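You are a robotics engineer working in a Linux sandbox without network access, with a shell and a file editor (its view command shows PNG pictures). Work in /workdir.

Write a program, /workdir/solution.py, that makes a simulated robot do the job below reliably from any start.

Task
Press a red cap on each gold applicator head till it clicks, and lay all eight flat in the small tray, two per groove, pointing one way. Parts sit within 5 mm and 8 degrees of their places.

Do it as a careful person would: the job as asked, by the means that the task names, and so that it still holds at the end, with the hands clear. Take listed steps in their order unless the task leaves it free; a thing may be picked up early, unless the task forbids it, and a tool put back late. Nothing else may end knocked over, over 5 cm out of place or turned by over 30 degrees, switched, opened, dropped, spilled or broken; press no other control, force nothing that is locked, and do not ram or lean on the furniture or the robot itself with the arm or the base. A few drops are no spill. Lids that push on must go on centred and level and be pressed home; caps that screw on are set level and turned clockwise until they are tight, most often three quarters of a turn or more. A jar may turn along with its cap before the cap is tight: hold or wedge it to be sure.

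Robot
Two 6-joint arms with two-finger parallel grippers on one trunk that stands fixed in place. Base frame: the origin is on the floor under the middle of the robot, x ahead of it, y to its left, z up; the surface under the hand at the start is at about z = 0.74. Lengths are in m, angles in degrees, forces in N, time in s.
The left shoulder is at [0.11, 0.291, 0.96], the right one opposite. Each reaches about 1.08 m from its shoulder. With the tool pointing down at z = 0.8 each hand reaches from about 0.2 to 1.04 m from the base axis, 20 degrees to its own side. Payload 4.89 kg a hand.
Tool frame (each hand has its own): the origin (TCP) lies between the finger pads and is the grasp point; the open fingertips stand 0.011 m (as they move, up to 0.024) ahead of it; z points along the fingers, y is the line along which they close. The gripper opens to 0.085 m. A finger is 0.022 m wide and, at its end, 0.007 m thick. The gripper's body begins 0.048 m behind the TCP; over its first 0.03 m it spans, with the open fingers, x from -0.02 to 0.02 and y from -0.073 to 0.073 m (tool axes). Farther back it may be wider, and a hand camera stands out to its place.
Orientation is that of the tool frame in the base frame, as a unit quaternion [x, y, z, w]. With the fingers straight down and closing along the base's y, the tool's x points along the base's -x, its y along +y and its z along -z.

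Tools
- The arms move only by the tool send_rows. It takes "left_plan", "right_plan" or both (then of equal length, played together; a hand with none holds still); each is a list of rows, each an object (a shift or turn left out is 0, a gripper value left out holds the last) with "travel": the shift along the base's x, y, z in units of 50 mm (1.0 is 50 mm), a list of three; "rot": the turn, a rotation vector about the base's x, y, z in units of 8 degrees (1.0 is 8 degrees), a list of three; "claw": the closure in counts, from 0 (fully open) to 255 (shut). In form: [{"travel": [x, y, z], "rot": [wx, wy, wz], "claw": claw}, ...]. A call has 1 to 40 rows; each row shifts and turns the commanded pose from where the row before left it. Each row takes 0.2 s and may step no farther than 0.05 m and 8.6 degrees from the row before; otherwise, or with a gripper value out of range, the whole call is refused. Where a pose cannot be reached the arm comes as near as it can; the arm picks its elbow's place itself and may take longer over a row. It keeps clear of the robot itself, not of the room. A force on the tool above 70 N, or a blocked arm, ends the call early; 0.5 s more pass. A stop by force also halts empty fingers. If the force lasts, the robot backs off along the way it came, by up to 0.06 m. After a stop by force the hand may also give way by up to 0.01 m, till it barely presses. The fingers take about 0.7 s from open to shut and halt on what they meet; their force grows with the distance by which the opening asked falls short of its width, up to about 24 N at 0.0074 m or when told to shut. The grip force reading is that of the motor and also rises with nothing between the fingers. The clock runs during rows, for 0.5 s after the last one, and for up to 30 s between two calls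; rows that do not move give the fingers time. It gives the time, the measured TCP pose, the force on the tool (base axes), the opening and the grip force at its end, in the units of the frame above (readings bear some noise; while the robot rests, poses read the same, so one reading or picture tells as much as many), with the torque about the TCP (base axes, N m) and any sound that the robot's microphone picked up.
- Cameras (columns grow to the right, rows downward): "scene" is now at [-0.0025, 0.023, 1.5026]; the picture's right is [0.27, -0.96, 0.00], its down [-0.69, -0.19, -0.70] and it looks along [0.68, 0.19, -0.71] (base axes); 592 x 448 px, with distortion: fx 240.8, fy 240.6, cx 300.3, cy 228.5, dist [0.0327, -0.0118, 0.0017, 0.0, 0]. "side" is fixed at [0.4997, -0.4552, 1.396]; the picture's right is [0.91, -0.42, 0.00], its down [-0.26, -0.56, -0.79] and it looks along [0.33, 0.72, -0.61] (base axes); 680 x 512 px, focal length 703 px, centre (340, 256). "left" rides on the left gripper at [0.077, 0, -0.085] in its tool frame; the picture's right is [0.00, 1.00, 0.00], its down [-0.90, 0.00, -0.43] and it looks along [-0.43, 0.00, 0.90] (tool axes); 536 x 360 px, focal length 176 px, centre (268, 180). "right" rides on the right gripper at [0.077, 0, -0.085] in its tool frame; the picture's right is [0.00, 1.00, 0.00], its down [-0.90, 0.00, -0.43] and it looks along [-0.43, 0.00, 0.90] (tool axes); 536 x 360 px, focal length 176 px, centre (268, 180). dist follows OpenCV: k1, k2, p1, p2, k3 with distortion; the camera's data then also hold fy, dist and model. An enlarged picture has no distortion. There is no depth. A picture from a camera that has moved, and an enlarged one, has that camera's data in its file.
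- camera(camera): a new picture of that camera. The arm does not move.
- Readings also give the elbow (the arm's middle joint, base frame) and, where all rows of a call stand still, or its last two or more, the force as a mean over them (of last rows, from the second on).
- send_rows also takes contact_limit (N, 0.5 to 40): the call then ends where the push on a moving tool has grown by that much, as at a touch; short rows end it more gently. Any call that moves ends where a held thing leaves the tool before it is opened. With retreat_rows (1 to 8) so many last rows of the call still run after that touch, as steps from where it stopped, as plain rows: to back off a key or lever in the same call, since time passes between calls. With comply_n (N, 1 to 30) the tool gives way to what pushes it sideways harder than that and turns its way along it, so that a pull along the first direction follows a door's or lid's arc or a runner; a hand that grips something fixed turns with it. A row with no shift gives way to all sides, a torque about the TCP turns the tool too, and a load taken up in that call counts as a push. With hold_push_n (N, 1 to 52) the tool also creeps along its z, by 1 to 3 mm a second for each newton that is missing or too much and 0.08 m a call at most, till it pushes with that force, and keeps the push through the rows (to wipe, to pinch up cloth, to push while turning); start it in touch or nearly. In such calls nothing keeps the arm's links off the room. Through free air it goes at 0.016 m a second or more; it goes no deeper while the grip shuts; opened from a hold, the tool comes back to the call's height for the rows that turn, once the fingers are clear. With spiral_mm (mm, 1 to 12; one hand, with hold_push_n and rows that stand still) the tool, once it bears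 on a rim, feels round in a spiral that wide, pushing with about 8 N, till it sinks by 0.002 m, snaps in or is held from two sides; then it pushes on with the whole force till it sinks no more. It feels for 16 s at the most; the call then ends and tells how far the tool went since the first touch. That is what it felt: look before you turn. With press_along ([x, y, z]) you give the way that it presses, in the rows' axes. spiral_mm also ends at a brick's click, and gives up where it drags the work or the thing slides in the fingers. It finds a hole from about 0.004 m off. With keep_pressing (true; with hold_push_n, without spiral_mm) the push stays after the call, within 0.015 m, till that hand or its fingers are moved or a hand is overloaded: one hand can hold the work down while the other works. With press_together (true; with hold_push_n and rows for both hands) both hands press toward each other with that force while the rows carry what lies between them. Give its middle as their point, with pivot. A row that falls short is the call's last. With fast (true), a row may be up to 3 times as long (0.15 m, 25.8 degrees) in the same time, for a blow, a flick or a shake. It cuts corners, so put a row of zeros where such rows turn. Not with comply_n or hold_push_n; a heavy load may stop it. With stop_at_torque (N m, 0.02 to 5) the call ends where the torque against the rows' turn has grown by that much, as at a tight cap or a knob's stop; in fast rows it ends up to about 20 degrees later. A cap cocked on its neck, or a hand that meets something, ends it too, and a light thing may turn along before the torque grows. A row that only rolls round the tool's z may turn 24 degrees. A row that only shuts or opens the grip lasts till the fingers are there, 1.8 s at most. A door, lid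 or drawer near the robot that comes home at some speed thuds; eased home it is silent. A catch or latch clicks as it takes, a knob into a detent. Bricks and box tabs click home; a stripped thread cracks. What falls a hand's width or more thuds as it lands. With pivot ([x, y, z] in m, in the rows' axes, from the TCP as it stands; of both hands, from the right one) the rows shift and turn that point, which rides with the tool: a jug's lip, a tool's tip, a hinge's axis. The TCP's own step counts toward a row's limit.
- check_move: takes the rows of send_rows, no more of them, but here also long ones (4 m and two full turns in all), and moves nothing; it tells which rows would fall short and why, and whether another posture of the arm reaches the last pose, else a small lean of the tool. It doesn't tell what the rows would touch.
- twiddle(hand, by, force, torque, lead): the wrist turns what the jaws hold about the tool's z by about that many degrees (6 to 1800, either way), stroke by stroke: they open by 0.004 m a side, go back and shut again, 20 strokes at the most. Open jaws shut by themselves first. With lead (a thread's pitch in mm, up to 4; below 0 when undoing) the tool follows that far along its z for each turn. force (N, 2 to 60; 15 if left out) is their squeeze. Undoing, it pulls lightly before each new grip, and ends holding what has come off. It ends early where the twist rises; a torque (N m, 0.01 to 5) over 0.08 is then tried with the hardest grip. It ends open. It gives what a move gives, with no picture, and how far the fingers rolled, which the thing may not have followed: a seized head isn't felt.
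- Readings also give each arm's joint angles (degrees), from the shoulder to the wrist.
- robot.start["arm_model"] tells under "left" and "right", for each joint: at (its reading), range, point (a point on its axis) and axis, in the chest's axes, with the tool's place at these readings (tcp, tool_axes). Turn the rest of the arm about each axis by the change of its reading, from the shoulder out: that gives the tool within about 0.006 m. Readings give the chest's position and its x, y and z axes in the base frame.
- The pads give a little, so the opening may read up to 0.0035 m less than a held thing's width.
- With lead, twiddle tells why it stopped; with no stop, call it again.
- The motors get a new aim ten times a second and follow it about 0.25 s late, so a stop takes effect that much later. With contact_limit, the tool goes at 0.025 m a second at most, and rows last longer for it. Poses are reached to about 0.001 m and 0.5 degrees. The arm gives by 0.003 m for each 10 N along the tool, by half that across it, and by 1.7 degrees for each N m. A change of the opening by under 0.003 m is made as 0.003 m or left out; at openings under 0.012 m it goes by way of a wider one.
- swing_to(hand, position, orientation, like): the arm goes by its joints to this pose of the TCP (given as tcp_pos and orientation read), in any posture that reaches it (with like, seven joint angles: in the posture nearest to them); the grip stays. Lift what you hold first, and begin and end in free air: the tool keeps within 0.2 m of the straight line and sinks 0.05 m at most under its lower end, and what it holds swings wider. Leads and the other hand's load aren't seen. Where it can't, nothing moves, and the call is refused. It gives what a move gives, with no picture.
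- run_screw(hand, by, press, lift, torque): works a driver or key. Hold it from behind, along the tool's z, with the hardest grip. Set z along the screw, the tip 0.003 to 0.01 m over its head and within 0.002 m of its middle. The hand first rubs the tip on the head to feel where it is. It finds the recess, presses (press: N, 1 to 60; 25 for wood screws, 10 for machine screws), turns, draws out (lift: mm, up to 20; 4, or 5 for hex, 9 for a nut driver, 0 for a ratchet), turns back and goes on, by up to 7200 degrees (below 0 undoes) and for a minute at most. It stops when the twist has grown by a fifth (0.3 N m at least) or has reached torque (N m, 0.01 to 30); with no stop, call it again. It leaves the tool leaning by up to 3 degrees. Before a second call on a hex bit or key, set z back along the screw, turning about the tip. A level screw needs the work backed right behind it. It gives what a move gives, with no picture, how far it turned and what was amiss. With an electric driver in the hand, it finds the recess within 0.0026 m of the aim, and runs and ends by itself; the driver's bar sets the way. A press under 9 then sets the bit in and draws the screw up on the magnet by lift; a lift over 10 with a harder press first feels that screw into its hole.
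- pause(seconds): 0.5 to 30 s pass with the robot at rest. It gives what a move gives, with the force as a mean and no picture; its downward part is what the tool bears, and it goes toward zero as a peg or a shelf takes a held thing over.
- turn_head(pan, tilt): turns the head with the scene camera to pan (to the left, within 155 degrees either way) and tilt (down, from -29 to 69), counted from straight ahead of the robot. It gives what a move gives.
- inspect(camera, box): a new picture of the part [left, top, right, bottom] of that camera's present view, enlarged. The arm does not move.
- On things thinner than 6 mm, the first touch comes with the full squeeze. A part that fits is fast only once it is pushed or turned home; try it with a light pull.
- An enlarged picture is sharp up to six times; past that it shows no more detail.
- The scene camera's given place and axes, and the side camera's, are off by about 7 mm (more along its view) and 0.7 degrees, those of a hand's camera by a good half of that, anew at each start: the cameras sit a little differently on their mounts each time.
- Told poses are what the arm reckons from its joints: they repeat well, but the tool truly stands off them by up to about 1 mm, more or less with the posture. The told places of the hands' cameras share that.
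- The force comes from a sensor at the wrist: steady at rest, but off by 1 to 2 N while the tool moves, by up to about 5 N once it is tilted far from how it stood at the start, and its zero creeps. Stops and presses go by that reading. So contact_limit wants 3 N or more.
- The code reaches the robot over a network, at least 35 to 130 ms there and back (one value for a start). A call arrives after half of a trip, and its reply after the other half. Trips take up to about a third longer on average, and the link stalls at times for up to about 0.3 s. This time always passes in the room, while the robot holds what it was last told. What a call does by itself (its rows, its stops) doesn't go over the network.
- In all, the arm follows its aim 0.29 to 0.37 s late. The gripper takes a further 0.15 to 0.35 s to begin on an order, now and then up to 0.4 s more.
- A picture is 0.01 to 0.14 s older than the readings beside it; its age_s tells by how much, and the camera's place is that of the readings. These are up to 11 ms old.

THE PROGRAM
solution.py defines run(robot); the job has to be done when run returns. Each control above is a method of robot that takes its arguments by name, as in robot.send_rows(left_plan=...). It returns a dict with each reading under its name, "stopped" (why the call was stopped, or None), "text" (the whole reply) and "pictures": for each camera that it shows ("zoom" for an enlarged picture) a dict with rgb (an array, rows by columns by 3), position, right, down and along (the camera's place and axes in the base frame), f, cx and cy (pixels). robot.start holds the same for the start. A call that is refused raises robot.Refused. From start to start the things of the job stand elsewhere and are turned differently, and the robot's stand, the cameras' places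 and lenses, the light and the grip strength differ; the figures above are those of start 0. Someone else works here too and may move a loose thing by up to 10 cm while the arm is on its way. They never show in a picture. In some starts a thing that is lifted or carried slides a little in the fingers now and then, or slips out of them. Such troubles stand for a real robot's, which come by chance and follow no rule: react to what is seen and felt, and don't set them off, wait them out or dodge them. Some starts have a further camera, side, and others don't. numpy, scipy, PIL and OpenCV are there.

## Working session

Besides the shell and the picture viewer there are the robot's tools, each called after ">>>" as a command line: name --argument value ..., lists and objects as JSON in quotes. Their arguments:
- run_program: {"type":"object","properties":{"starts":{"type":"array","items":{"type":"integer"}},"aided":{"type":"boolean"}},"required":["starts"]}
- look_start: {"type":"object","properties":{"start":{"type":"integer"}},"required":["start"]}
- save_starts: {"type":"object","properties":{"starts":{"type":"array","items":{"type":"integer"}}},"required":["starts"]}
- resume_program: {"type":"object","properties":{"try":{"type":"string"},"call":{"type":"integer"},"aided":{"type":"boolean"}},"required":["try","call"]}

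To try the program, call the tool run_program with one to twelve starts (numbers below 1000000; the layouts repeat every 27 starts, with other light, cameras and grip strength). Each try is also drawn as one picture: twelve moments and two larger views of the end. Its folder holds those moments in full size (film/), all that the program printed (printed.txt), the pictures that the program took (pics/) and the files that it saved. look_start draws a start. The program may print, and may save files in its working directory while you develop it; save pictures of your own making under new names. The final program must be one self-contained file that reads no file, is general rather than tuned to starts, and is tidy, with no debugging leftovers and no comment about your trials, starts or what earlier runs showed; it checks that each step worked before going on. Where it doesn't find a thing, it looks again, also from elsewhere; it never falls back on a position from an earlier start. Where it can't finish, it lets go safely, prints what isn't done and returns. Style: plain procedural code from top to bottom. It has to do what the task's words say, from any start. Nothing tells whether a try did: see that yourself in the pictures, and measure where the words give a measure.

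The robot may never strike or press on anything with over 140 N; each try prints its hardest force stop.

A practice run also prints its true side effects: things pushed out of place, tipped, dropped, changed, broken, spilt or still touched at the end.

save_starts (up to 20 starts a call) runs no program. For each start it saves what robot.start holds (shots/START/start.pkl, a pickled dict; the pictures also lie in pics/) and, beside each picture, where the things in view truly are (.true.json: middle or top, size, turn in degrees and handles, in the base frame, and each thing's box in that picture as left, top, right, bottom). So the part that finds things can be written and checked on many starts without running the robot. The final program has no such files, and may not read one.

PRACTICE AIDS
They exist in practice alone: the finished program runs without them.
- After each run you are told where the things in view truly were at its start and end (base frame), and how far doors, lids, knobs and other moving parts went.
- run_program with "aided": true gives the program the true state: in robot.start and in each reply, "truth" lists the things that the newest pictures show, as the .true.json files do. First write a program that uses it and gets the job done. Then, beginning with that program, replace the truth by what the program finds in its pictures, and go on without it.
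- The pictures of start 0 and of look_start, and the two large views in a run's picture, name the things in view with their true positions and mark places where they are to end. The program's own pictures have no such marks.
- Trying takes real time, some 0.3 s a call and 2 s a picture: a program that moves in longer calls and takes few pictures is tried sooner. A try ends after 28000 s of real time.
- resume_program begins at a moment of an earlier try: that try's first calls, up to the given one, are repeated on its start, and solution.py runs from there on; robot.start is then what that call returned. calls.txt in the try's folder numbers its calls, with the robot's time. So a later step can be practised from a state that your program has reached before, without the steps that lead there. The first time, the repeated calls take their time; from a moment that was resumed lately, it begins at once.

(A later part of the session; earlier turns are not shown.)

```bash
cd /workdir && sed -n 330,830p dev/main.py
```

```text
    send(job, [{'claw': claw_for(gap)}])


def raised(job, tool, gap, straight_up=False):
    """The pose drawn back till fingers and load clear everything low on the table."""
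    tops = [points_of(part)[:, 2].max() + 0.008 * (state_of(job, part) == 'astray') for part in job.parts]
    top = max([job.table + 0.028] + tops) + 0.007
    lowest = apply(tool, tip_corners(gap))[:, 2].min()
    if job.held:
        lowest = min(lowest, points_of(carried(job, tool))[:, 2].min())
    way = np.array([0, 0, 1.0]) if straight_up else -tool[:3, 2]
    return shift(*way * max(0.0, top - lowest) / way[2]) @ tool


def sweep(job, start, goal):
    """Poses from start to goal, turning the way round that the last joint allows."""
    leans = lean_of(start), lean_of(goal)
    level = [inv(spin(lean)) @ pose for lean, pose in zip(leans, (start, goal))]
    roll = arm_posture(job, goal)[1] - arm_posture(job, start)[1]
    yaw = roll + wrap(yaw_of(level[1]) - yaw_of(level[0]) - roll)
    offset = goal[:3, 3] - start[:3, 3]
    count = max(1, int(np.ceil(max(norm(offset) / 0.04, np.hypot(yaw, norm(leans[1] - leans[0])) / 8))))
    return [frame((spin(leans[0] + part * (leans[1] - leans[0])) @ turn(z=part * yaw) @ level[0])[:3, :3],
                  start[:3, 3] + part * offset) for part in np.arange(1, count + 1) / count]


def travel(job, goal, gap=None):
    """Rise clear, then go to a pose by a way that keeps off the wall and tall things."""
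    here = tool_pose(job)
    clear = raised(job, here, finger_gap(job), straight_up=job.held is not None)
    rows = rows_between(here, clear, 0.01) if clear[2, 3] > here[2, 3] + 0.001 else []
    paths = [sweep(job, clear, goal)]
    if min(room(job, pose) for pose in paths[0]) < min(0.0, room(job, clear), room(job, goal)):
        hub = np.r_[(job.tray.pose[:2, 3] * 4 + job.shoulder[:2]) / 5, max(clear[2, 3], goal[2, 3]) + 0.02]
        stops = [clear, frame(clear[:3, :3], hub), frame(goal[:3, :3], hub), goal]
        paths.append([pose for pair in zip(stops, stops[1:]) for pose in sweep(job, *pair)])
    path = [clear] + max(paths, key=lambda poses: min(room(job, pose) for pose in poses))
    onward = [row for pair in zip(path, path[1:]) for row in rows_between(*pair, 0.045)] + [{}]
    if gap is not None:
        onward[0]['claw'] = claw_for(gap)
    send(job, rows + onward)
    if norm(tool_pose(job)[:3, 3] - goal[:3, 3]) > 0.004:
        send(job, rows_between(tool_pose(job), goal, 0.02) + [{}])
    if norm(tool_pose(job)[:3, 3] - goal[:3, 3]) > 0.008:
        raise RuntimeError('the arm did not get to its pose')


def descend(job, goal, slow=0.005):
    """Line up, then go down gently till there or a touch; returns how much is missing."""
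    here = tool_pose(job)
    way = np.array([0, 0, 1.0]) if job.held else -goal[:3, 2]
    above = shift(*way * max(slow, (here[2, 3] - goal[2, 3]) / way[2])) @ goal
    near = shift(*way * slow) @ goal
    rows = rows_between(here, above, 0.005) + rows_between(above, near, 0.004) + rows_between(near, goal, 0.0012)
    touched = send(job, rows + [{}], contact_limit=4)
    missing = tool_pose(job)[2, 3] - goal[2, 3]
    if touched or missing > 0.0015:
        send(job, [{'travel': [0, 0, 0.0006 / 0.05]}, {}])
    return missing


def within_room(job, pose):
    """The pose, drawn toward the space before the shoulder as far as it has to be."""
    home = np.r_[job.shoulder[:2] + (0.45, -0.2), pose[2, 3]]
    options = [shift(*(home - pose[:3, 3]) * part) @ pose for part in np.arange(0, 1, 0.04)]
    return next((option for option in options if room(job, option) > 0.008), None)


# ---------------------------------------------------------------- seeing

def chroma(rgb):
    logs = np.log(cv2.GaussianBlur(rgb.astype(np.float32), (0, 0), 0.7) + 4)
    return logs[..., 0] - logs[..., 1], logs[..., 2] - logs[..., 1], logs[..., 1]


def colour_cast(u, v):
    """The camera's tint, from the bluest large area in view, which is the table."""
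    blue = v >= np.percentile(v, 94)
    for _ in range(3):
        middle = np.median(u[blue]), np.median(v[blue])
        off = np.hypot(u - middle[0], v - middle[1])
        blue = off <= max(0.07, off.min())
    return middle[0] + 0.215, middle[1] - 0.135


def camera_of(picture, mount):
    """A picture's camera, corrected by the mount's error (mm and degrees, camera axes)."""
    told = frame(np.c_[picture['right'], picture['down'], picture['along']], picture['position'])
    return SimpleNamespace(pose=told @ shift(*mount[:3] / 1000) @ spin(mount[3:]), f=picture['f'],
                           centre=np.array([picture['cx'], picture['cy']]) - 0.5, size=picture['rgb'].shape[1::-1])


def project(camera, points):
    local = (points - camera.pose[:3, 3]) @ camera.pose[:3, :3]
    return camera.centre + camera.f * local[..., :2] / np.maximum(local[..., 2:], 0.005)


def on_level(camera, pixels, height):
    rays = np.insert((pixels - camera.centre) / camera.f, 2, 1, axis=-1) @ camera.pose[:3, :3].T
    return camera.pose[:3, 3] + rays * (height - camera.pose[2, 3]) / np.minimum(rays[..., 2:], -0.05)


def pixel_size(camera, point):
    return (point - camera.pose[:3, 3]) @ camera.pose[:3, 2] / camera.f


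def sample(image, pixels):
    flat = cv2.remap(image.astype(np.float32), pixels.reshape(len(pixels), -1, 2).astype(np.float32), None,
                     cv2.INTER_LINEAR)
    return flat.reshape(pixels.shape[:-1] + image.shape[2:])


def grown(mask, radius):
    return cv2.distanceTransform((~mask).astype(np.uint8), cv2.DIST_L2, 3) <= radius


def silhouette(view, points):
    mask = np.zeros(view.camera.size[::-1], np.uint8)
    pixels = np.clip(np.round(project(view.camera, points)), -5000, 5000).astype(np.int32)
    return cv2.fillConvexPoly(mask, cv2.convexHull(pixels), 1) > 0


def look(job, points=None, border=0.0):
    """A picture enlarged round some points, with its pixels sorted by colour."""
    tool, gap = tool_pose(job), finger_gap(job)
    size = np.array(job.lens.size)
    low, high = np.zeros(2), size
    if points is not None:
        camera = SimpleNamespace(**dict(vars(job.lens), pose=tool @ job.lens.pose))
        pixels = np.clip(project(camera, points), 0, size)
        needed = np.ptp(pixels, axis=0) + 2 * border / pixel_size(camera, points.mean(0))
        extent = size * np.clip((needed / size).max(), 1 / 6, 1)
        low = np.clip((pixels.min(0) + pixels.max(0) - extent) / 2, 0, size - extent)
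        high = low + extent
    picture = job.robot.inspect(camera='left', box=[int(v) for v in np.r_[low, high]])['pictures']['zoom']
    view = SimpleNamespace(picture=picture, rgb=picture['rgb'], camera=camera_of(picture, job.mount))

    view.hidden = silhouette(view, apply(tool, corners((-0.04, 0.025), (-0.05, 0.05), (-0.06, -0.048))))
    half, tip = gap / 2, fingertip(gap)
    for side in (-1, 1):
        finger = corners((-0.012, 0.012), (side * (half - 0.001), side * (half + 0.014)), (tip - 0.04, tip + 0.001))
        link = corners((-0.019, 0.019), (side * half, side * (half + 0.03)), (-0.06, tip - 0.036))
        view.hidden |= silhouette(view, apply(tool, finger)) | silhouette(view, apply(tool, link))
    view.hidden[:2] = view.hidden[-2:] = view.hidden[:, :2] = view.hidden[:, -2:] = True

    u, v, light = chroma(view.rgb)
    shown = ~view.hidden
    if job.cast is None:
        job.cast = colour_cast(u[shown], v[shown])
    u, v = u - job.cast[0], v - job.cast[1]
    view.table = (v - u > 0.18) & (v > 0.03) & shown
    level = np.median(light[view.table]) if view.table.sum() > 500 else np.percentile(light, 80) - 0.4
    r, g, b = np.moveaxis(view.rgb / np.exp((job.cast[0], 0, job.cast[1])), -1, 0)
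    view.signals = {'red': r - g, 'gold': g - b, 'white': r - 0.5 * b}
    gold = (v < -0.2) & (u > -0.12) & (u < 0.15 - v)
    red = (u > 0.17) & (v > -0.2) & (ndimage.uniform_filter(r - g, 3) > 0.13 * np.exp(level)) & ~gold
    white = (v - u <= 0.18) & (v >= -0.2) & (u < 0.17) & (light > level - 0.7)
    view.masks = {colour: ndimage.binary_opening(mask & shown, np.ones((3, 3)))
                  for colour, mask in (('gold', gold), ('red', red), ('white', white))}
    view.apart, view.taken = [], {colour: np.zeros_like(shown) for colour in view.masks}
    return view


def set_apart(view, parts):
    """Mark the pixels of known parts, so that they don't count toward one that touches them."""
    view.apart = parts
    for part in parts:
        border = 0.0012 / pixel_size(view.camera, part.pose[:3, 3])
        for colour, group in pieces(part).items():
            view.taken[colour] |= grown(silhouette(view, group[0]), border)
    return view


def outline(view, colour, mask, beyond):
    """Points on a mask's edge where `beyond` lies outside it, to a part of a pixel."""
    found = [np.zeros((0, 2))]
    contours = cv2.findContours(mask.astype(np.uint8), cv2.RETR_EXTERNAL, cv2.CHAIN_APPROX_NONE)[0]
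    stride = max(1, sum(map(len, contours)) // 120)
    for contour in (c[:, 0].astype(float) for c in contours if len(c) >= 12):
        along = np.roll(contour, -3, 0) - np.roll(contour, 3, 0)
        normal = np.c_[-along[:, 1], along[:, 0]] / np.maximum(norm(along), 1e-6)[:, None]
        contour, normal = contour[::stride], normal[::stride]
        profile = sample(view.signals[colour], contour[:, None] + np.linspace(-3, 3, 13)[:, None] * normal[:, None])
        profile -= profile[:, -1:]
        inside = np.clip(profile / np.maximum(profile[:, :3].max(1, keepdims=True), 1), 0, 1)
        edge = contour + (np.maximum.accumulate(inside[:, ::-1], 1).sum(1, keepdims=True) / 2 - 3.25) * normal
        found.append(edge[sample(beyond, contour + 3 * normal) > 0.5])
    found = np.concatenate(found)
    if len(found) > 3:
        found = found[outside_hull(found, found) > -1 - 0.02 * np.sqrt(mask.sum())]
    return found


def outside_hull(pixels, hull_of):
    hull = hull_of[cv2.convexHull(hull_of.astype(np.float32), returnPoints=False)[:, 0]]
    edges = np.roll(hull, -1, 0) - hull
    normals = np.c_[edges[:, 1], -edges[:, 0]] / np.maximum(norm(edges), 1e-9)[:, None]
    return (pixels @ normals.T - (hull @ normals.T).max(0)).max(1)


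def trace(view, masks):
    """The free edges of a part's patches of colour, or None where too little shows."""
    covered = view.hidden | view.masks['red'] | view.masks['gold'] | masks.get('white', False)
    edges = {colour: outline(view, colour, mask, view.table if colour == 'white' else ~covered)
             for colour, mask in masks.items()}
    if any(len(points) < 6 for colour, points in edges.items() if colour != 'white'):
        return None
    edges = {colour: points for colour, points in edges.items() if len(points)}
    middle = np.argwhere(np.any([masks[colour] for colour in edges], axis=0)).mean(0)[::-1]
    return SimpleNamespace(camera=view.camera, table=view.table, edges=edges, middle=middle)


def patch_at(mask, region, reach):
    """The patch that overlaps a region most, with its splinters, cut off beyond reach."""
    labels, count = ndimage.label(mask)
    near = grown(region, reach)
    overlap, inside, total = (np.bincount(labels[m], minlength=count + 1) for m in (region, near, mask))
    chosen = (inside > 0.9 * total) & (overlap > 0.5 * total)
    score = overlap + 0.1 * inside
    score[0] = 0
    chosen[score.argmax()], chosen[0] = True, False
    return chosen[labels] & near


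def off_tray(job, view):
    return ~grown(silhouette(view, points_of(job.tray)), 0.003 / pixel_size(view.camera, job.tray.pose[:3, 3]))


def sight_of(job, view, part, slack):
    """The edges that belong to a part which lies within slack of its pose."""
    reach = slack / pixel_size(view.camera, part.pose[:3, 3])
    if part.kind == 'tray':
        patch = patch_at(view.masks['white'], silhouette(view, points_of(part)), reach)
        edges = outline(view, 'white', patch, view.table)
        sight = SimpleNamespace(camera=view.camera, table=view.table, edges={'white': edges})
        return sight if len(edges) >= 25 else None
    masks = {colour: mask & ~view.taken[colour] for colour, mask in view.masks.items()}
    masks['white'] &= off_tray(job, view)
    return trace(view, {colour: patch_at(masks[colour], silhouette(view, np.concatenate(group)), reach)
                        for colour, group in pieces(part).items()})


def misfits(sights, part):
    """How far each seen edge point lies outside the part's outline, in mm."""
    shapes, found = pieces(part), []
    for sight in sights:
        eye = sight.camera.pose[:3, 3]
        for colour, points in sight.edges.items():
            off = np.min([outside_hull(points, project(sight.camera, piece)) for piece in shapes[colour]], axis=0)
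            if colour == 'red':
                # The end of a cap that faces the camera may look dark or grey instead of red.
                ends = shapes['red'][0][:24], shapes['red'][0][-24:]
                end = min(ends, key=lambda ring: norm(ring.mean(0) - eye))
                off = np.maximum(off, np.minimum(-outside_hull(points, project(sight.camera, end)), 0))
            found.append(off * 1000 * pixel_size(sight.camera, part.pose[:3, 3]))
    return np.concatenate(found)


def error_of(sights, part):
    """The mean misfit of the outline, raised where bare table shows inside it."""
    shapes, bare = sum(pieces(part).values(), []), 0.0
    for sight in sights:
        inside = np.any([silhouette(sight, shape) for shape in shapes], axis=0)
        bare = max(bare, sight.table[inside].sum() / max(1, inside.sum()))
    return np.minimum(np.abs(misfits(sights, part)), 2.5).mean() + 10 * max(0.0, bare - 0.07)


def solve(residuals, count):
    """Robust least squares from zero, for unknowns in mm and degrees."""
    return least_squares(lambda x: residuals(x - 1), np.ones(count), loss='soft_l1', f_scale=0.3,
                         diff_step=1e-2, xtol=1e-3, ftol=1e-4, max_nfev=40).x - 1


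def nudged(part, change, axes=np.eye(3)):
    """A copy of the part, shifted, turned and drawn out by seven numbers."""
    pose = frame(spin(axes @ change[3:6])[:3, :3] @ part.pose[:3, :3], part.pose[:3, 3] + axes @ change[:3] / 1000)
    return new_part(part.kind, pose, part.out + change[6] / 1000)


def fit(sights, part, freedoms, axes=np.eye(3)):
    """The part moved, in the given freedoms alone, onto its seen edges."""
    spread = np.eye(7)[freedoms + [6] * (part.kind == 'pair' and not part.clicked)]
    change = solve(lambda x: np.r_[misfits(sights, nudged(part, x @ spread, axes)), 0.03 * x], len(spread))
    result = nudged(part, change @ spread, axes)
    result.out = max(result.out, 0.0)
    result.error = error_of(sights, result)
    return result


def refit(job, view, part, slack):
    """Follow a part on its surface from a rough pose; None where it doesn't show."""
    for reach in (slack, 0.003):
        sight = sight_of(job, view, part, reach)
        if sight is None:
            return None
        part = fit([sight], part, ON_PLANE)
    return part


def doubt(job, part):
    """The outline error, raised for poses in which a part is seldom or never found."""
    return part.error + 0.4 * (state_of(job, part) == 'astray') + 1.0 * sunk_in_tray(job, part)


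def recognise(job, sights, kind):
    """The likeliest way a part lies or stands; given two views, leaning poses are tried too."""
    first = sights[0]
    place = on_level(first.camera, first.middle, job.table + 0.012)
    levels = [] if over_tray(job, place, -0.01) else [0.0]
    if over_tray(job, place, 0.01):
        levels += [GROOVE_FLOOR, TRAY_HEIGHT, GROOVE_FLOOR + THICKNESS]
    fits = []
    for level, posture in itertools.product(levels, resting(kind)):
        guesses = []
        for yaw in range(0, 180 if kind == 'cap' else 360, 20):
            guess = new_part(kind, shift(z=job.table + level) @ turn(z=yaw) @ posture)
            shown = np.concatenate([piece for colour in first.edges for piece in pieces(guess)[colour]])
            middle = (shown.min(0) + shown.max(0)) / 2
            guess.pose = shift(*on_level(first.camera, first.middle, middle[2]) - middle) @ guess.pose
            guesses.append((np.abs(misfits(sights, guess)).mean(), yaw, guess))
        fits += [fit(sights, guess, ON_PLANE) for _, _, guess in sorted(guesses)[:2]]
    if len(sights) > 1:
        leaning = [fit(sights, part, ANY_WAY) for part in sorted(fits, key=lambda part: part.error)[:8]]
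        fits += [part for part in leaning if state_of(job, part) == 'astray']
    return min(fits, key=lambda part: doubt(job, part))


def find_tray(job, view):
    """The white slab of the tray's size with table all round it in a picture, or None."""
    def plausible(tray):
        shape = silhouette(view, points_of(tray))
        ring = grown(shape, 0.012 / pixel_size(view.camera, tray.pose[:3, 3])) & ~shape
        return tray.error < 2 and view.table[ring].sum() > 0.65 * ring.sum()

    found = []
    whole = ndimage.binary_fill_holes(view.masks['white'])
    for contour in cv2.findContours(whole.astype(np.uint8), cv2.RETR_EXTERNAL, cv2.CHAIN_APPROX_NONE)[0]:
        rim = on_level(view.camera, contour[:, 0].astype(float), job.table + 0.012)[:, :2]
        centre, size, yaw = cv2.minAreaRect(rim.astype(np.float32))
        if np.abs(np.sort(size)[::-1] / TRAY_HALF / 2 - 1).max() < 0.35:
            before = yaw_of(job.tray.pose) if job.tray else 0.0
            yaw = before + wrap(yaw + 90 * (size[0] < size[1]) - before, 180)
            found.append(refit(job, view, new_part('tray', shift(*centre, job.table) @ turn(z=yaw)), 0.04))
    return min((tray for tray in found if tray and plausible(tray)), key=lambda tray: tray.error, default=None)


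def patches(job, view, colour):
    """The patches of one colour and a part's size on the table or tray that are no known part."""
    # A glint may cut right across a part, so narrow pale stripes are bridged.
    glint = 0.003 / pixel_size(view.camera, on_level(view.camera, np.divide(view.camera.size, 2), job.table))
    bridged = ~grown(~grown(view.masks[colour], glint), glint) & grown(view.masks['white'], 2) & ~view.table
    labels, count = ndimage.label((view.masks[colour] | bridged) & ~view.taken[colour])
    ground, found = view.table | ~off_tray(job, view), []
    for label in range(1, count + 1):
        mask = labels == label
        pixels = np.argwhere(mask)[:, ::-1].astype(float)
        size = pixel_size(view.camera, on_level(view.camera, pixels.mean(0), job.table + 0.012))
        area = len(pixels) * size ** 2 * 1e6
        if not (60 < area < 1100 if colour == 'gold' else 220 < area < 4200):
            continue
        around = grown(mask, 0.014 / size) & ~(view.hidden | view.masks['red'] | view.masks['gold'])
        if ground[around].sum() < 0.4 * around.sum() or np.ptp(pixels, axis=0).max() * size > 0.06 + area * 2e-5:
            continue
        longest = (pixels - pixels.mean(0)) @ np.linalg.eigh(np.cov(pixels.T))[1][:, 1]
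        for share in np.array_split(pixels[np.argsort(longest)].astype(int), max(1, int(area / 1300 + 0.35))):
            mask = np.zeros_like(mask)
            mask[share[:, 1], share[:, 0]] = True
            found.append(SimpleNamespace(mask=mask, size=size, whole=not (grown(mask, 0.01 / size) & view.hidden).any(),
                                         place=on_level(view.camera, share.mean(0), job.table + 0.012)))
    return [patch for patch in found if unknown(job, view, patch)]


def unknown(job, view, patch):
    return all(norm(points_of(part)[:, :2] - patch.place[:2]).min() > 0.009 for part in besides(job.parts, *view.apart))


def find_parts(job, view):
    """Add the heads, caps and pairs that a picture shows whole to those known."""
    def identify(kind, **found):
        masks = {colour: patch.mask for colour, patch in found.items()}
        if kind == 'head':
            masks['white'] = patch_at(view.masks['white'] & beside, grown(masks['gold'], 4), 0.03 / found['gold'].size)
        sight = trace(view, masks)
        return recognise(job, [sight], kind) if sight else new_part(kind, np.eye(4))

    beside = off_tray(job, view)
    golds, reds = (patches(job, view, colour) for colour in ('gold', 'red'))
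    apart = np.array([[norm(gold.place - red.place) for red in reds] for gold in golds]).reshape(len(golds), len(reds))
    mates = {g: r for g, r in zip(*linear_sum_assignment(np.where(apart < 0.05, apart, 1.0))) if apart[g, r] < 0.05}
    groups = [(golds[g], reds[r]) for g, r in mates.items()]
    groups += [(gold, None) for g, gold in enumerate(golds) if g not in mates]
    groups += [(None, red) for r, red in enumerate(reds) if r not in mates.values()]
    for gold, red in groups:
        if not all(patch.whole for patch in (gold, red) if patch) or not unknown(job, view, red or gold):
            continue
        parts = ([identify('head', gold=gold)] if gold else []) + ([identify('cap', red=red)] if red else [])
        if gold and red:
            pair = identify('pair', gold=gold, red=red)
            if pair.out < 0.024 and pair.error < np.mean([part.error for part in parts]) + 0.25:
                parts = [pair]
        job.parts += [part for part in parts if part.error < 1.6]


def find_in_tray(job, view, before):
    """Measure again the parts that lay in the grooves, then find what else the picture shows."""
    def lies_flat(part):
        return part and part.error < GOOD_FIT and part.out < 0.003 and state_of(job, part) != 'astray'

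    job.parts = []
    for old in before:
        part = new_part(old.kind, job.tray.pose @ old.pose)
        guesses = [part]
        if part.kind == 'cap':
            # What was taken for a cap may be a pair whose collar was hidden.
            guesses = [new_part('pair', part.pose @ turn(z=angle) @ shift(-0.004)) for angle in (0, 180)] + guesses
        found = next(filter(lies_flat, (refit(job, view, guess, 0.003) for guess in guesses)), None)
        shape = silhouette(view, points_of(part))
        covered_by_red = part.kind == 'cap' and view.masks['red'][shape].sum() > 0.9 * shape.sum()
        if found or covered_by_red:
            job.parts.append(found or part)
    find_parts(job, set_apart(view, list(job.parts)))


def map_table(job, views):
    """Chart the bare table, low and tall things on it, and the wall along its left edge."""
    level = np.dstack([GRID, np.full(GRID.shape[:2], job.table)])
    bare = np.zeros(GRID.shape[:2], bool)
    for view in views:
        mask = view.table.copy()
        for part in job.parts + [job.tray]:
            mask |= grown(silhouette(view, points_of(part)), 0.007 / pixel_size(view.camera, part.pose[:3, 3]))
        bare |= sample(mask & ~view.hidden, project(view.camera, level)) > 0.5
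    labels = ndimage.label(ndimage.binary_opening(ndimage.binary_closing(bare, np.ones((3, 3))), np.ones((3, 3))))[0]
    bare = labels == np.bincount(labels[labels > 0]).argmax()
    top = ndimage.binary_fill_holes(bare)
    behind_front = np.maximum.accumulate(top, axis=0)
    tall = np.maximum.accumulate(ndimage.binary_opening(behind_front & ~top, np.ones((9, 9))), axis=0)
    job.to_tall = (ndimage.distance_transform_edt(~tall) - ndimage.distance_transform_edt(tall)) * CELL
    job.bare = bare & ndimage.binary_erosion(top, iterations=8)
    low = GRID[top & ~bare]
    job.clutter = np.c_[low, np.full(len(low), job.table + 0.028)]
    hull = cv2.convexHull(GRID[top].astype(np.float32))[:, 0]
    edges = np.roll(hull, -1, 0) - hull
    left = np.argmax(-edges[:, 0] - 2 * np.abs(edges[:, 1]))
    normal = np.array([edges[left, 1], -edges[left, 0]]) / norm(edges[left])
    job.wall = normal, normal @ hull[left]


def seek_tray(job):
    """Look for the tray from high up, from one place after another."""
    ahead = job.shoulder[:2] + (0.44, -0.2)
    for offset, pitch in (((0, 0), 0), ((0.1, 0), -20), ((0, -0.25), -10), ((-0.12, 0), 10)):
        goal = pointing_down((*ahead + offset, job.table + 0.4), 0, pitch)
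        here = tool_pose(job)
        path = [here, shift(z=0.03) @ here, frame(here[:3, :3], goal[:3, 3])]
        path += sweep(job, path[-1], goal)
        rows = [row for pair in zip(path, path[1:]) for row in rows_between(*pair, 0.045)]
        send(job, rows + [{'claw': 0}, {}])
        view = look(job)
        tray = find_tray(job, view)
        if tray:
            job.tray = tray
            return view
    raise RuntimeError('the tray was not found')


def overlook(job, x, y, pitch):
    """A view from high up of the stretch of table at this offset from the tray."""
    middle = job.tray.pose[:3, 3] + (x, y, 0)
    goal = within_room(job, pointing_down(middle + (0, 0, 0.33), 90, pitch))
    if goal is not None:
        travel(job, goal, OPEN)
    return look(job, middle + corners((-0.3, 0.3), (-0.2, 0.2), [0]))


def survey(job, wide=False):
    """Find the tray and all parts anew, and chart the table."""
    before = [] if wide else [new_part(part.kind, inv(job.tray.pose) @ part.pose) for part in settled(job)]
    view = overlook(job, 0, 0, 0)
    tray = find_tray(job, view)
    if tray is None:
        seek_tray(job)
    if tray is None or norm(tray.pose[:3, 3] - job.tray.pose[:3, 3]) > 0.04:
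        job.tray = tray or job.tray
        view = overlook(job, 0, 0, 0)
    close = look(job, points_of(tray or job.tray), 0.04)
    job.tray = find_tray(job, close) or tray or job.tray
    find_in_tray(job, close, before)
    views = []
    others = [(0, 0.25, -15), (0, -0.25, 0)] + [(-0.15, -0.45, 0), (0.15, 0.15, 0), (0.15, -0.15, 0)] * wide
    for place in [None] + others:
        views.append(overlook(job, *place) if place else view)
        for patch in patches(job, views[-1], 'gold') + patches(job, views[-1], 'red'):
            if patch.whole and unknown(job, views[-1], patch):
                find_parts(job, look(job, patch.place[None], 0.07))
    for part in job.parts:
        if part.kind == 'cap' and part.pose[2, 2] > 0.9 and part.pose[:3, 0] @ job.tray.pose[:3, 1] > 0:
            part.pose = part.pose @ turn(z=180)
    map_table(job, views)
```

```bash
cd /workdir && sed -n 830,1339p dev/main.py
```

```text
def feel_table(job):
    """Touch a bare spot with shut fingers to learn the table's height."""
    space = np.minimum(free_space(job), 0.06) - 0.05 * norm(GRID - job.tray.pose[:2, 3])
    for cell in np.argsort(-space, axis=None)[:4000:10]:
        touch = pointing_down((*GRID.reshape(-1, 2)[cell], job.table + fingertip(0)), 0)
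        if room(job, touch) > 0.02:
            travel(job, shift(z=0.04) @ touch, 0.0)
            missing = descend(job, shift(z=-0.008) @ touch, slow=0.014)
            if not 0.002 < missing < 0.013:
                break
            job.table += missing - 0.008
            job.tray.pose[2, 3] = job.table
            return
    raise RuntimeError('the table was not felt where it should be')


def calibrate(job):
    """Find how the camera truly sits on the hand from several views of the tray."""
    def residuals(x):
        tray = nudged(job.tray, x[6:] @ np.eye(7)[ON_PLANE])
        for view, sight in seen:
            sight.camera = camera_of(view.picture, x[:6])
        return np.r_[misfits([sight for _, sight in seen], tray), x[3:6]]

    seen = []
    for yaw, pitch, height in ((0, 0, 0.09), (0, 20, 0.14), (-90, -15, 0.10), (-140, 0, 0.08), (-70, 10, 0.20),
                               (90, 20, 0.09), (135, 0, 0.08), (90, -12, 0.16)):
        goal = within_room(job, pointing_down(job.tray.pose[:3, 3] + (0, 0, height), yaw, pitch))
        if goal is not None:
            travel(job, goal, OPEN)
            view = look(job, points_of(job.tray), 0.02)
            seen.append((view, sight_of(job, view, job.tray, 0.03)))
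    seen = [(view, sight) for view, sight in seen if sight]
    if len(seen) < 6:
        raise RuntimeError('the tray did not show in enough views')
    best = np.zeros(9)
    for _ in range(2):
        best = best + solve(lambda x: residuals(best + x), 9)
    residuals(best)
    tray = nudged(job.tray, best[6:] @ np.eye(7)[ON_PLANE])
    if np.mean([error_of([sight], tray) for _, sight in seen]) > GOOD_FIT:
        raise RuntimeError('the views of the tray disagree')
    job.mount, job.tray = best[:6], tray


def follow_tray(job):
    """Measure the tray again from close by; what lies in it moves along."""
    tray = refit(job, look(job, points_of(job.tray), 0.015), job.tray, 0.015)
    if tray is None or tray.error > POOR_FIT or norm(points_of(tray) - points_of(job.tray)).max() > 0.012:
        raise RuntimeError('the tray is not where it was')
    for part in job.parts:
        if over_tray(job, part.pose[:3, 3]):
            part.pose = tray.pose @ inv(job.tray.pose) @ part.pose
    job.tray = tray


def find_mouth(view, cap):
    """Turn a cap's frame round if need be: its mouth shows dark and uneven, its closed end smooth."""
    eye = apply(inv(cap.pose), view.camera.pose[:3, 3])
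    if (abs(eye[0]) - LENGTH['cap'] / 2) / norm(eye) < 0.2 or not view.table.any():
        return
    face = apply(cap.pose, ovals([(np.sign(eye[0]) * 21, width, width / 2) for width in (12, 16, 20, 23)], 2.4))
    blue = cv2.GaussianBlur(view.rgb[..., 2], (0, 0), 1)
    dark, bright = np.percentile(sample(blue, project(view.camera, face)), (18, 85))
    if (dark ** 2 < 0.19 * bright * np.median(blue[view.table])) != (eye[0] < 0):
        cap.pose = cap.pose @ turn(z=180)
    cap.mouth_known = True


def examine(job, part):
    """Measure a part from close by, from two sides unless it plainly lies flat."""
    beneath = settled(job) if state_of(job, part) == 'astray' else []
    view = set_apart(look(job, points_of(part), 0.018), beneath)
    found = refit(job, view, part, 0.012)
    if found is None:
        raise RuntimeError('a %s is not where it was' % part.kind)
    sights = [sight_of(job, view, found, 0.015)]
    if sights[0] and found.error > GOOD_FIT:
        found = min(found, recognise(job, sights, part.kind), key=lambda option: doubt(job, option))
    if sights[0] and not job.held and (found.error > GOOD_FIT or state_of(job, found) == 'astray'):
        about = shift(*found.pose[:3, 3])
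        options = [about @ turn(z=angle) @ inv(about) @ shift(z=0.015) @ tool_pose(job) for angle in (90, -90, 50, -50)]
        aside = next((option for option in options if room(job, option) > 0), None)
        if aside is not None:
            travel(job, aside)
            sights.append(sight_of(job, set_apart(look(job, points_of(found), 0.018), beneath), found, 0.015))
        if len(sights) > 1 and sights[1]:
            found = recognise(job, sights, part.kind)
    if found.error > POOR_FIT:
        raise RuntimeError('what lies there does not look like a %s' % part.kind)
    if found.out > 0.026:
        raise RuntimeError('a head is not in its cap')
    if state_of(job, part) in ('groove', 'placed') and norm(found.pose[:3, 3] - part.pose[:3, 3]) > 0.012:
        raise RuntimeError('things in the tray have moved')
    if part.kind == 'cap' and found.pose[:3, 0] @ part.pose[:3, 0] < 0:
        found.pose = found.pose @ turn(z=180)
    part.mouth_known &= bool(found.pose[:3, 0] @ part.pose[:3, 0] > 0.8)
    part.pose = found.pose if found.pose[2, 2] > -0.1 else found.pose @ turn(x=180)
    part.out, part.error = 0.0 if part.clicked else found.out, found.error
    if part.kind == 'cap' and not part.mouth_known:
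        find_mouth(view, part)


# ---------------------------------------------------------------- grasping

def holds(part, purpose):
    """Ways to hold a part: closing axis, width, point on its x, least and wanted depth, cost."""
    middle = -0.012 if part.kind == 'head' else 0.0
    if purpose == 'insert':
        return [(1, WIDTH, -LENGTH['head'] / 2, 0.002, 0.0045, 0)]
    if purpose == 'lay':
        return [(1, WIDTH, 0.0, 0.002, 0.0025, 0)]
    if purpose == 'squeeze':
        return [(0, length(part), 0.0, 0.004, 0.007, 0)]
    return [(1, WIDTH, middle, 0.0015, 0.005, 0), (2, THICKNESS, middle, 0.002, 0.005, 8),
            (0, length(part), 0.0, 0.002 if part.kind == 'head' else -0.005, 0.005, 6)]


def spare_height(job, tool, gap, widest=None):
    """How high the fingertips stand over the table or tray under them."""
    tips = apply(tool, tip_corners(gap, widest))
    return (tips[:, 2] - job.table - TRAY_HEIGHT * over_tray(job, tips, 0.001)).min()


def plan_grasp(job, part, purpose, then=()):
    """The best grasp of a part that also lets the hand bring it to the poses `then`."""
    rough = purpose == 'move'
    here, near, options = tool_pose(job), obstacles(job, part), []
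    for hold, sign in itertools.product(holds(part, purpose), (1, -1)):
        closing = sign * part.pose[:3, hold[0]]
        if abs(closing[2]) > 0.6:
            continue
        down = closing[2] * closing - (0, 0, 1)
        down /= norm(down)
        square = frame(np.c_[np.cross(closing, down), closing, down], apply(part.pose, [hold[2], 0, 0]))
        base = hold[5] + 0.01 * norm(turn_between(here, square))
        base += 4 * (purpose == 'insert' and square[:3, 0] @ part.pose[:3, 0] < 0)
        base += 25 * sum(norm(tool[:2, 3] - square[:2, 3]) < 0.02 and abs(tool[:3, 1] @ closing) > 0.8
                         for tool in job.failed_grasps)
        rolls, twists = (0, -4, 4, -8, 8) if rough else (0,), (0, -15, 15, -30, 30) if rough else (0,)
        for pitch, roll in itertools.product(range(-35, 36, 5), rolls):
            tool = square @ turn(x=roll) @ turn(y=pitch)
            slants = np.degrees(np.arccos(np.minimum(np.abs(tool[:3, 2] @ np.c_[(0, 0, 1), part.pose[:3, 2]]), 1)))
            for twist, margin in itertools.product(twists, (0.014, 0.0055)):
                cost = base + 0.008 * slants @ slants + 1.2 * abs(roll) + 0.4 * abs(twist) + 3 * (margin < 0.01)
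                options.append((cost, len(options), hold, tool, roll, twist, margin))
    best = None
    for cost, _, (_, width, _, least, wanted, _), square, roll, twist, margin in sorted(options):
        if best and cost >= best.cost:
            break
        opening = min(OPEN, width + margin + 0.0005 * abs(twist))
        advance = shift(z=wanted - fingertip(width))
        tool = square @ turn(z=twist) @ advance
        short = max(0.0, 0.0013 - spare_height(job, tool, width, opening)) / -tool[2, 2]
        if wanted - short < least + width / 3 * np.radians(abs(roll)) or opening < width + 0.005:
            continue
        tool = tool @ shift(z=-short)
        grip = inv(square @ advance @ shift(z=-short)) @ part.pose
        spare = min(room(job, pose) for pose in [tool, tool @ shift(z=-0.035)] + [goal @ inv(grip) for goal in then])
        if spare < 0:
            continue
        clear = clearance(tool @ shift(z=fingertip(width) - fingertip(opening)), opening, near)
        cost += 400 * max(0.0, 0.02 - spare) + 3000 * max(0.0, 0.004 - clear) + 30 * (clear < 0)
        if (rough or clear > 0.001) and (best is None or cost < best.cost):
            best = SimpleNamespace(cost=cost, tool=tool, grip=grip, opening=opening, width=width)
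    return best


def approach(job, part, purpose, then=()):
    """Hover over a part and look at it; its grasp, or None if it is no longer fit for it."""
    grasp, state = plan_grasp(job, part, purpose, then), state_of(job, part)
    if grasp:
        travel(job, raised(job, grasp.tool, grasp.opening), grasp.opening)
    else:
        hover = within_room(job, pointing_down(part.pose[:3, 3] + (0, 0, 0.07), 0))
        if hover is None:
            raise RuntimeError('a %s cannot be reached' % part.kind)
        travel(job, hover, OPEN)
    examine(job, part)
    return plan_grasp(job, part, purpose, then) if state_of(job, part) == state else None


def straddle(job, grasp):
    """Bring the open fingers down round the part."""
    hover, here = raised(job, grasp.tool, grasp.opening), tool_pose(job)
    if norm(hover[:3, 3] - here[:3, 3]) > 0.01 or norm(turn_between(here, hover)) > 6:
        travel(job, hover, grasp.opening)
    elif abs(finger_gap(job) - grasp.opening) > 0.003:
        set_gap(job, grasp.opening)
    if descend(job, grasp.tool) > 0.002:
        job.failed_grasps.append(grasp.tool)
        raise RuntimeError('the fingers met something on the way down')


def take(job, part, grasp, tolerance):
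    """Grip a part and make sure by the opening that it is held."""
    straddle(job, grasp)
    off = (inv(tool_pose(job)) @ grasp.tool)[:3, 3]
    asked = grasp.width - 0.0055
    set_gap(job, asked)
    if not grasp.width - 0.0042 < finger_gap(job) < grasp.width + tolerance:
        job.failed_grasps.append(grasp.tool)
        set_gap(job, grasp.opening)
        raise RuntimeError('the grip on a %s failed' % part.kind)
    job.parts = besides(job.parts, part)
    job.held = SimpleNamespace(part=part, grip=shift(off[0], 0, off[2]) @ grasp.grip, asked=asked)


def carried(job, tool):
    part = new_part(job.held.part.kind, tool @ job.held.grip, job.held.part.out)
    part.clicked = True
    return part


def check_hold(job):
    """See whether the part has slid in the fingers, and allow for it."""
    tool = tool_pose(job)
    expected = carried(job, tool)
    sight = sight_of(job, look(job, points_of(expected), 0.012), expected, 0.008)
    if sight is None:
        raise RuntimeError('the part does not show between the fingers')
    found = fit([sight], expected, SLIDING, expected.pose[:3, :3])
    tipped = fit([sight], found, TIPPING, expected.pose[:3, :3])
    if tipped.error < found.error - 0.3:
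        found = tipped
    if found.error > POOR_FIT:
        raise RuntimeError('the part does not sit in the fingers as it did')
    job.held.grip = inv(tool) @ found.pose


def let_go(job, pose, margin):
    """Open the fingers; the part should then lie at this pose."""
    part, job.held = job.held.part, None
    part.pose = pose
    job.parts.append(part)
    set_gap(job, min(OPEN, finger_gap(job) + margin))


def work_spots(job, near, yaw):
    """Poses on the bare table with room to work, the handiest first."""
    space = free_space(job)
    places = GRID[::3, ::3][space[::3, ::3] > 0.03]
    places = places[np.abs(norm(places - job.shoulder[:2]) - 0.61) < 0.25]
    remote = norm(places - near[:2])
    heads = np.array([part.pose[:2, 3] for part in job.parts if part.kind == 'head']).reshape(-1, 2)
    if len(heads):
        remote = remote + 0.4 * norm(places[:, None] - heads).min(1)
    for place in job.troubles:
        remote = remote + 0.1 * (norm(places - place) < 0.04)
    # After each hitch things are laid another way round, so that it does not repeat itself.
    yaw, yaws = yaw + 50 * len(job.troubles), np.arange(-180, 180, 30)
    widths = np.array([lane_width(space, places, yaw + change) for change in yaws])
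    cost = remote + 0.0004 * np.abs(yaws)[:, None] + 5 * np.maximum(0.05 - widths, 0) + 1.0 * (widths < 0.038)
    for index in np.argsort(cost, axis=None)[:6000]:
        change, place = np.unravel_index(index, cost.shape)
        spot = shift(*places[place], job.table) @ turn(z=yaw + yaws[change])
        if all(room(job, spot @ pointing_down((x, 0, 0.028), 180)) > 0.02 for x in (-0.075, 0)):
            yield spot


def laying_flat(job, most_lean):
    """The tool over a spot where the held part lies as flat as this much lean allows."""
    tool = lying(job.held.part.kind) @ inv(job.held.grip)
    lean = lean_of(tool)
    tool = spin(-lean * max(0.0, 1 - most_lean / max(norm(lean), 1))) @ tool
    lowest = min(points_of(carried(job, tool))[:, 2].min(), apply(tool, tip_corners(finger_gap(job)))[:, 2].min())
    return shift(z=-lowest - 0.002) @ tool


def put_down(job):
    """Lay what the hand holds flat on a bare spot of the table."""
    if job.held.grip[2, 2] > 0:
        job.held.grip = job.held.grip @ turn(x=180)
    tools = [laying_flat(job, lean) for lean in (25, 20, 15, 10, 0)]
    tool = next((tool for tool in tools if apply(tool, HAND[-8:])[:, 2].min() > 0.041), tools[-1])
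    for attempt in range(3):
        now = carried(job, tool_pose(job)).pose
        spot = next((s for s in work_spots(job, now[:3, 3], yaw_of(now)) if room(job, s @ tool) > 0.01), None)
        if spot is None:
            raise RuntimeError('there is no room to put a part down')
        travel(job, raised(job, spot @ tool, finger_gap(job), straight_up=True))
        if descend(job, spot @ tool) < 0.008 or attempt == 2:
            return let_go(job, spot @ lying(job.held.part.kind), 0.012)
        job.bare &= norm(GRID - spot[:2, 3]) > 0.05


def put_down_here(job):
    """Lower the hand till what it holds touches, and let go."""
    here = tool_pose(job)
    try:
        descend(job, shift(z=job.table - 0.002 - points_of(carried(job, here))[:, 2].min()) @ here, slow=0.02)
    finally:
        if job.held:
            let_go(job, carried(job, tool_pose(job)).pose, 0.012)


def free_hand(job):
    """Set down anything still held, on a bare spot if that can be done."""
    for way in (put_down, put_down_here):
        try:
            if job.held:
                way(job)
        except (*HITCHES, job.robot.Refused) as hitch:
            print('Hitch:', hitch)


# ---------------------------------------------------------------- the steps of the job

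def move_aside(job, part):
    """Bring a part from a groove or an awkward place to a bare spot."""
    grasp = approach(job, part, 'move')
    if grasp:
        take(job, part, grasp, 0.015)
        put_down(job)


def check_cap(job, cap):
    """Look at a cap along its length to see how it lies and which end is open."""
    approach(job, cap, 'lay')
    if not cap.mouth_known and state_of(job, cap) == 'table':
        raise RuntimeError('the mouth of a cap does not show')


def entry_poses(cap):
    """The head before the cap's mouth, and slid in as far as the cap lets it."""
    before = -(LENGTH['cap'] + LENGTH['head']) / 2 - 0.008
    return [cap.pose @ shift(before), cap.pose @ shift(-0.003)]


def insert(job, head, cap):
    """Take a head by its collar and slide it into a lying cap."""
    grasp = approach(job, head, 'insert', entry_poses(cap))
    if grasp is None:
        return
    take(job, head, grasp, 0.002)
    travel(job, raised(job, entry_poses(cap)[0] @ inv(job.held.grip), WIDTH, straight_up=True))
    check_hold(job)
    if job.held.grip[0, 0] > 0:
        examine(job, cap)
    start, end = (pose @ inv(job.held.grip) for pose in entry_poses(cap))
    if state_of(job, cap) != 'table' or not cap.mouth_known or room(job, start) < -0.004:
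        raise RuntimeError('the cap does not lie ready for the head')
    if not 0.0015 < descend(job, shift(z=-0.0045) @ start, slow=0.0085) < 0.0095:
        raise RuntimeError('the head did not come down on the table')
    here = tool_pose(job)
    end[2, 3] = here[2, 3]
    if send(job, rows_between(here, end, 0.004) + [{}], contact_limit=8):
        send(job, [{}])
    job.parts = besides(job.parts, cap)
    reached = inv(cap.pose) @ carried(job, tool_pose(job)).pose
    job.held.part = new_part('pair', cap.pose, 0.004)
    let_go(job, cap.pose @ shift(reached[0, 3] + (length(job.held.part) - LENGTH['head']) / 2), 0.010)


def squeeze(job, pair):
    """Press cap and head together end to end till they click."""
    grasp = approach(job, pair, 'squeeze')
    if grasp is None:
        return
    straddle(job, grasp)
    for _ in range(2):
        set_gap(job, 0.0)
        spare = finger_gap(job) - LENGTH['pair']
        pair.clicked = -0.002 < spare < (0.0012 if 'snap' in job.reading['text'] else 0.0008)
        set_gap(job, min(OPEN, max(finger_gap(job), LENGTH['pair']) + 0.012))
        if pair.clicked:
            pair.out = 0.0
            return
    raise RuntimeError('a cap did not click')


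def free_slot(job):
    """A place in a groove that holds no bare cap, beside a finished part if there is one."""
    slots = []
    for groove in range(len(GROOVES)):
        inside = in_groove(job, groove)
        if len(inside) == 1 and state_of(job, inside[0]) == 'placed':
            other = (inv(job.tray.pose) @ inside[0].pose)[1, 3]
            slots.insert(0, (groove, (other - 3 * np.sign(other) * SLOT) / 2))
        elif not inside:
            slots.append((groove, SLOT))
    return slots[0] if slots else None


def lay(job, pair, slot):
    """Take a finished part by its sides and lower it into its place."""
    grasp = approach(job, pair, 'lay', [slot_pose(job, *slot)])
    if grasp is None:
        return
    take(job, pair, grasp, 0.002)
    travel(job, raised(job, slot_pose(job, *slot) @ inv(job.held.grip), WIDTH, straight_up=True))
    follow_tray(job)
    check_hold(job)
    tool = slot_pose(job, *slot) @ inv(job.held.grip)
    tool = shift(z=max(0.0, 0.0008 - spare_height(job, tool, WIDTH))) @ tool
    if descend(job, tool) > 0.003:
        raise RuntimeError('the part did not go down into its groove')
    let_go(job, slot_pose(job, *slot), 0.008)
    travel(job, raised(job, tool_pose(job), finger_gap(job)))
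    examine(job, pair)


def next_step(job):
    """The most pressing step with its arguments, or None when nothing is left to do."""
    def among(kinds, *states):
        found = [p for p in job.parts if p.kind in kinds and state_of(job, p) in states and hitches(p) < 5]
        return sorted(found, key=hitches)

    def hitches(part):
        return sum(norm(part.pose[:2, 3] - place) < 0.02 for place in job.troubles)

    def fits(part, purpose, then=()):
        return hitches(part) < 2 and plan_grasp(job, part, purpose, then) is not None

    for part in among(LENGTH, 'astray') + among(['pair'], 'groove'):
        return move_aside, part
    slot = free_slot(job)
    for pair in among(['pair'], 'table'):
        if not pair.clicked:
            return (squeeze, pair) if fits(pair, 'squeeze') else (move_aside, pair)
        if slot:
            return (lay, pair, slot) if fits(pair, 'lay', [slot_pose(job, *slot)]) else (move_aside, pair)
    heads = among(['head'], 'table')
    for cap in among(['cap'], 'table') if heads else []:
        if not cap.mouth_known:
            return (check_cap, cap) if fits(cap, 'lay') else (move_aside, cap)
        start = entry_poses(cap)[0] @ pointing_down((-0.022, 0, 0.02), 180)
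        if (lane_width(free_space(job, cap), cap.pose[:2, 3], yaw_of(cap.pose)) < 0.03
                or max(room(job, start), room(job, start @ turn(z=180))) < 0.005):
            return move_aside, cap
        head = min(heads, key=lambda p: norm(p.pose[:2, 3] - cap.pose[:2, 3]) + 0.1 * hitches(p))
        return (insert, head, cap) if fits(head, 'insert', entry_poses(cap)) else (move_aside, head)
    caps = among(['cap'], 'groove') if heads else []
    caps.sort(key=lambda p: (hitches(p) // 2, len(in_groove(job, groove_of(job, p))), -groove_of(job, p)))
    return (move_aside, caps[0]) if caps else None


def placed_count(job):
    return sum(state_of(job, part) == 'placed' for part in job.parts)


def prepare(job):
    """Find the tray and the room round it, feel the table and calibrate the camera."""
    job.parts, job.cast = [], None
    map_table(job, [seek_tray(job)])
    feel_table(job)
    calibrate(job)


def park_right_arm(robot):
    here = shift(*robot.start['right_tcp_pos'])
    robot.send_rows(right_plan=rows_between(here, shift(0.42, -0.5, max(1.1, here[2, 3])), 0.045))


def lift_clear(job):
    here = tool_pose(job)
    job.robot.send_rows(left_plan=rows_between(here, shift(z=max(0.0, job.table + 0.15 - here[2, 3])) @ here, 0.02))


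def run(robot):
    start = robot.start
    job = SimpleNamespace(robot=robot, reading=start, table=0.74, mount=np.zeros(6), cast=None, tray=None,
                          parts=[], held=None, troubles=[], failed_grasps=[])
    job.shoulder = np.add(start['chest position'], start['arm_model']['left']['point'][0])
    job.lens = camera_of(start['pictures']['left'], job.mount)
    job.lens.pose = inv(tool_pose(job)) @ job.lens.pose
    park_right_arm(robot)

    prepared, surveyed, idle_surveys, shuffles, hitches = False, False, 0, 0, 0
    for _ in range(MAX_STEPS):
        step = None
        try:
            if not prepared:
                prepare(job)
                prepared = True
            if not surveyed:
                survey(job, wide=idle_surveys > 1)
                surveyed = True
                if placed_count(job) == COUNT:
                    break
            step = next_step(job)
            if step is None:
                surveyed, idle_surveys = False, idle_surveys + 1
                if idle_surveys > 3:
                    break
            else:
                place = step[1].pose[:2, 3].copy()
                # A part that lies astray may hide others or shift them as it is lifted.
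                surveyed = state_of(job, step[1]) != 'astray'
                step[0](job, *step[1:])
                shuffles = shuffles + 1 if step[0] is move_aside else 0
                if shuffles > 2:
                    shuffles = 0
                    raise RuntimeError('moving things aside has not helped')
        except (*HITCHES, robot.Refused) as hitch:
            print('Hitch:', hitch)
            surveyed, hitches = False, hitches + 1
            if step:
                job.troubles.append(place)
            free_hand(job)
            if hitches >= MAX_HITCHES:
                break

    lift_clear(job)
    done = placed_count(job)
    if done == COUNT:
        print('All eight heads are capped and lie in the tray.')
    else:
        print('Not done: %d of the %d capped heads are not in their places in the tray.' % (COUNT - done, COUNT))
```

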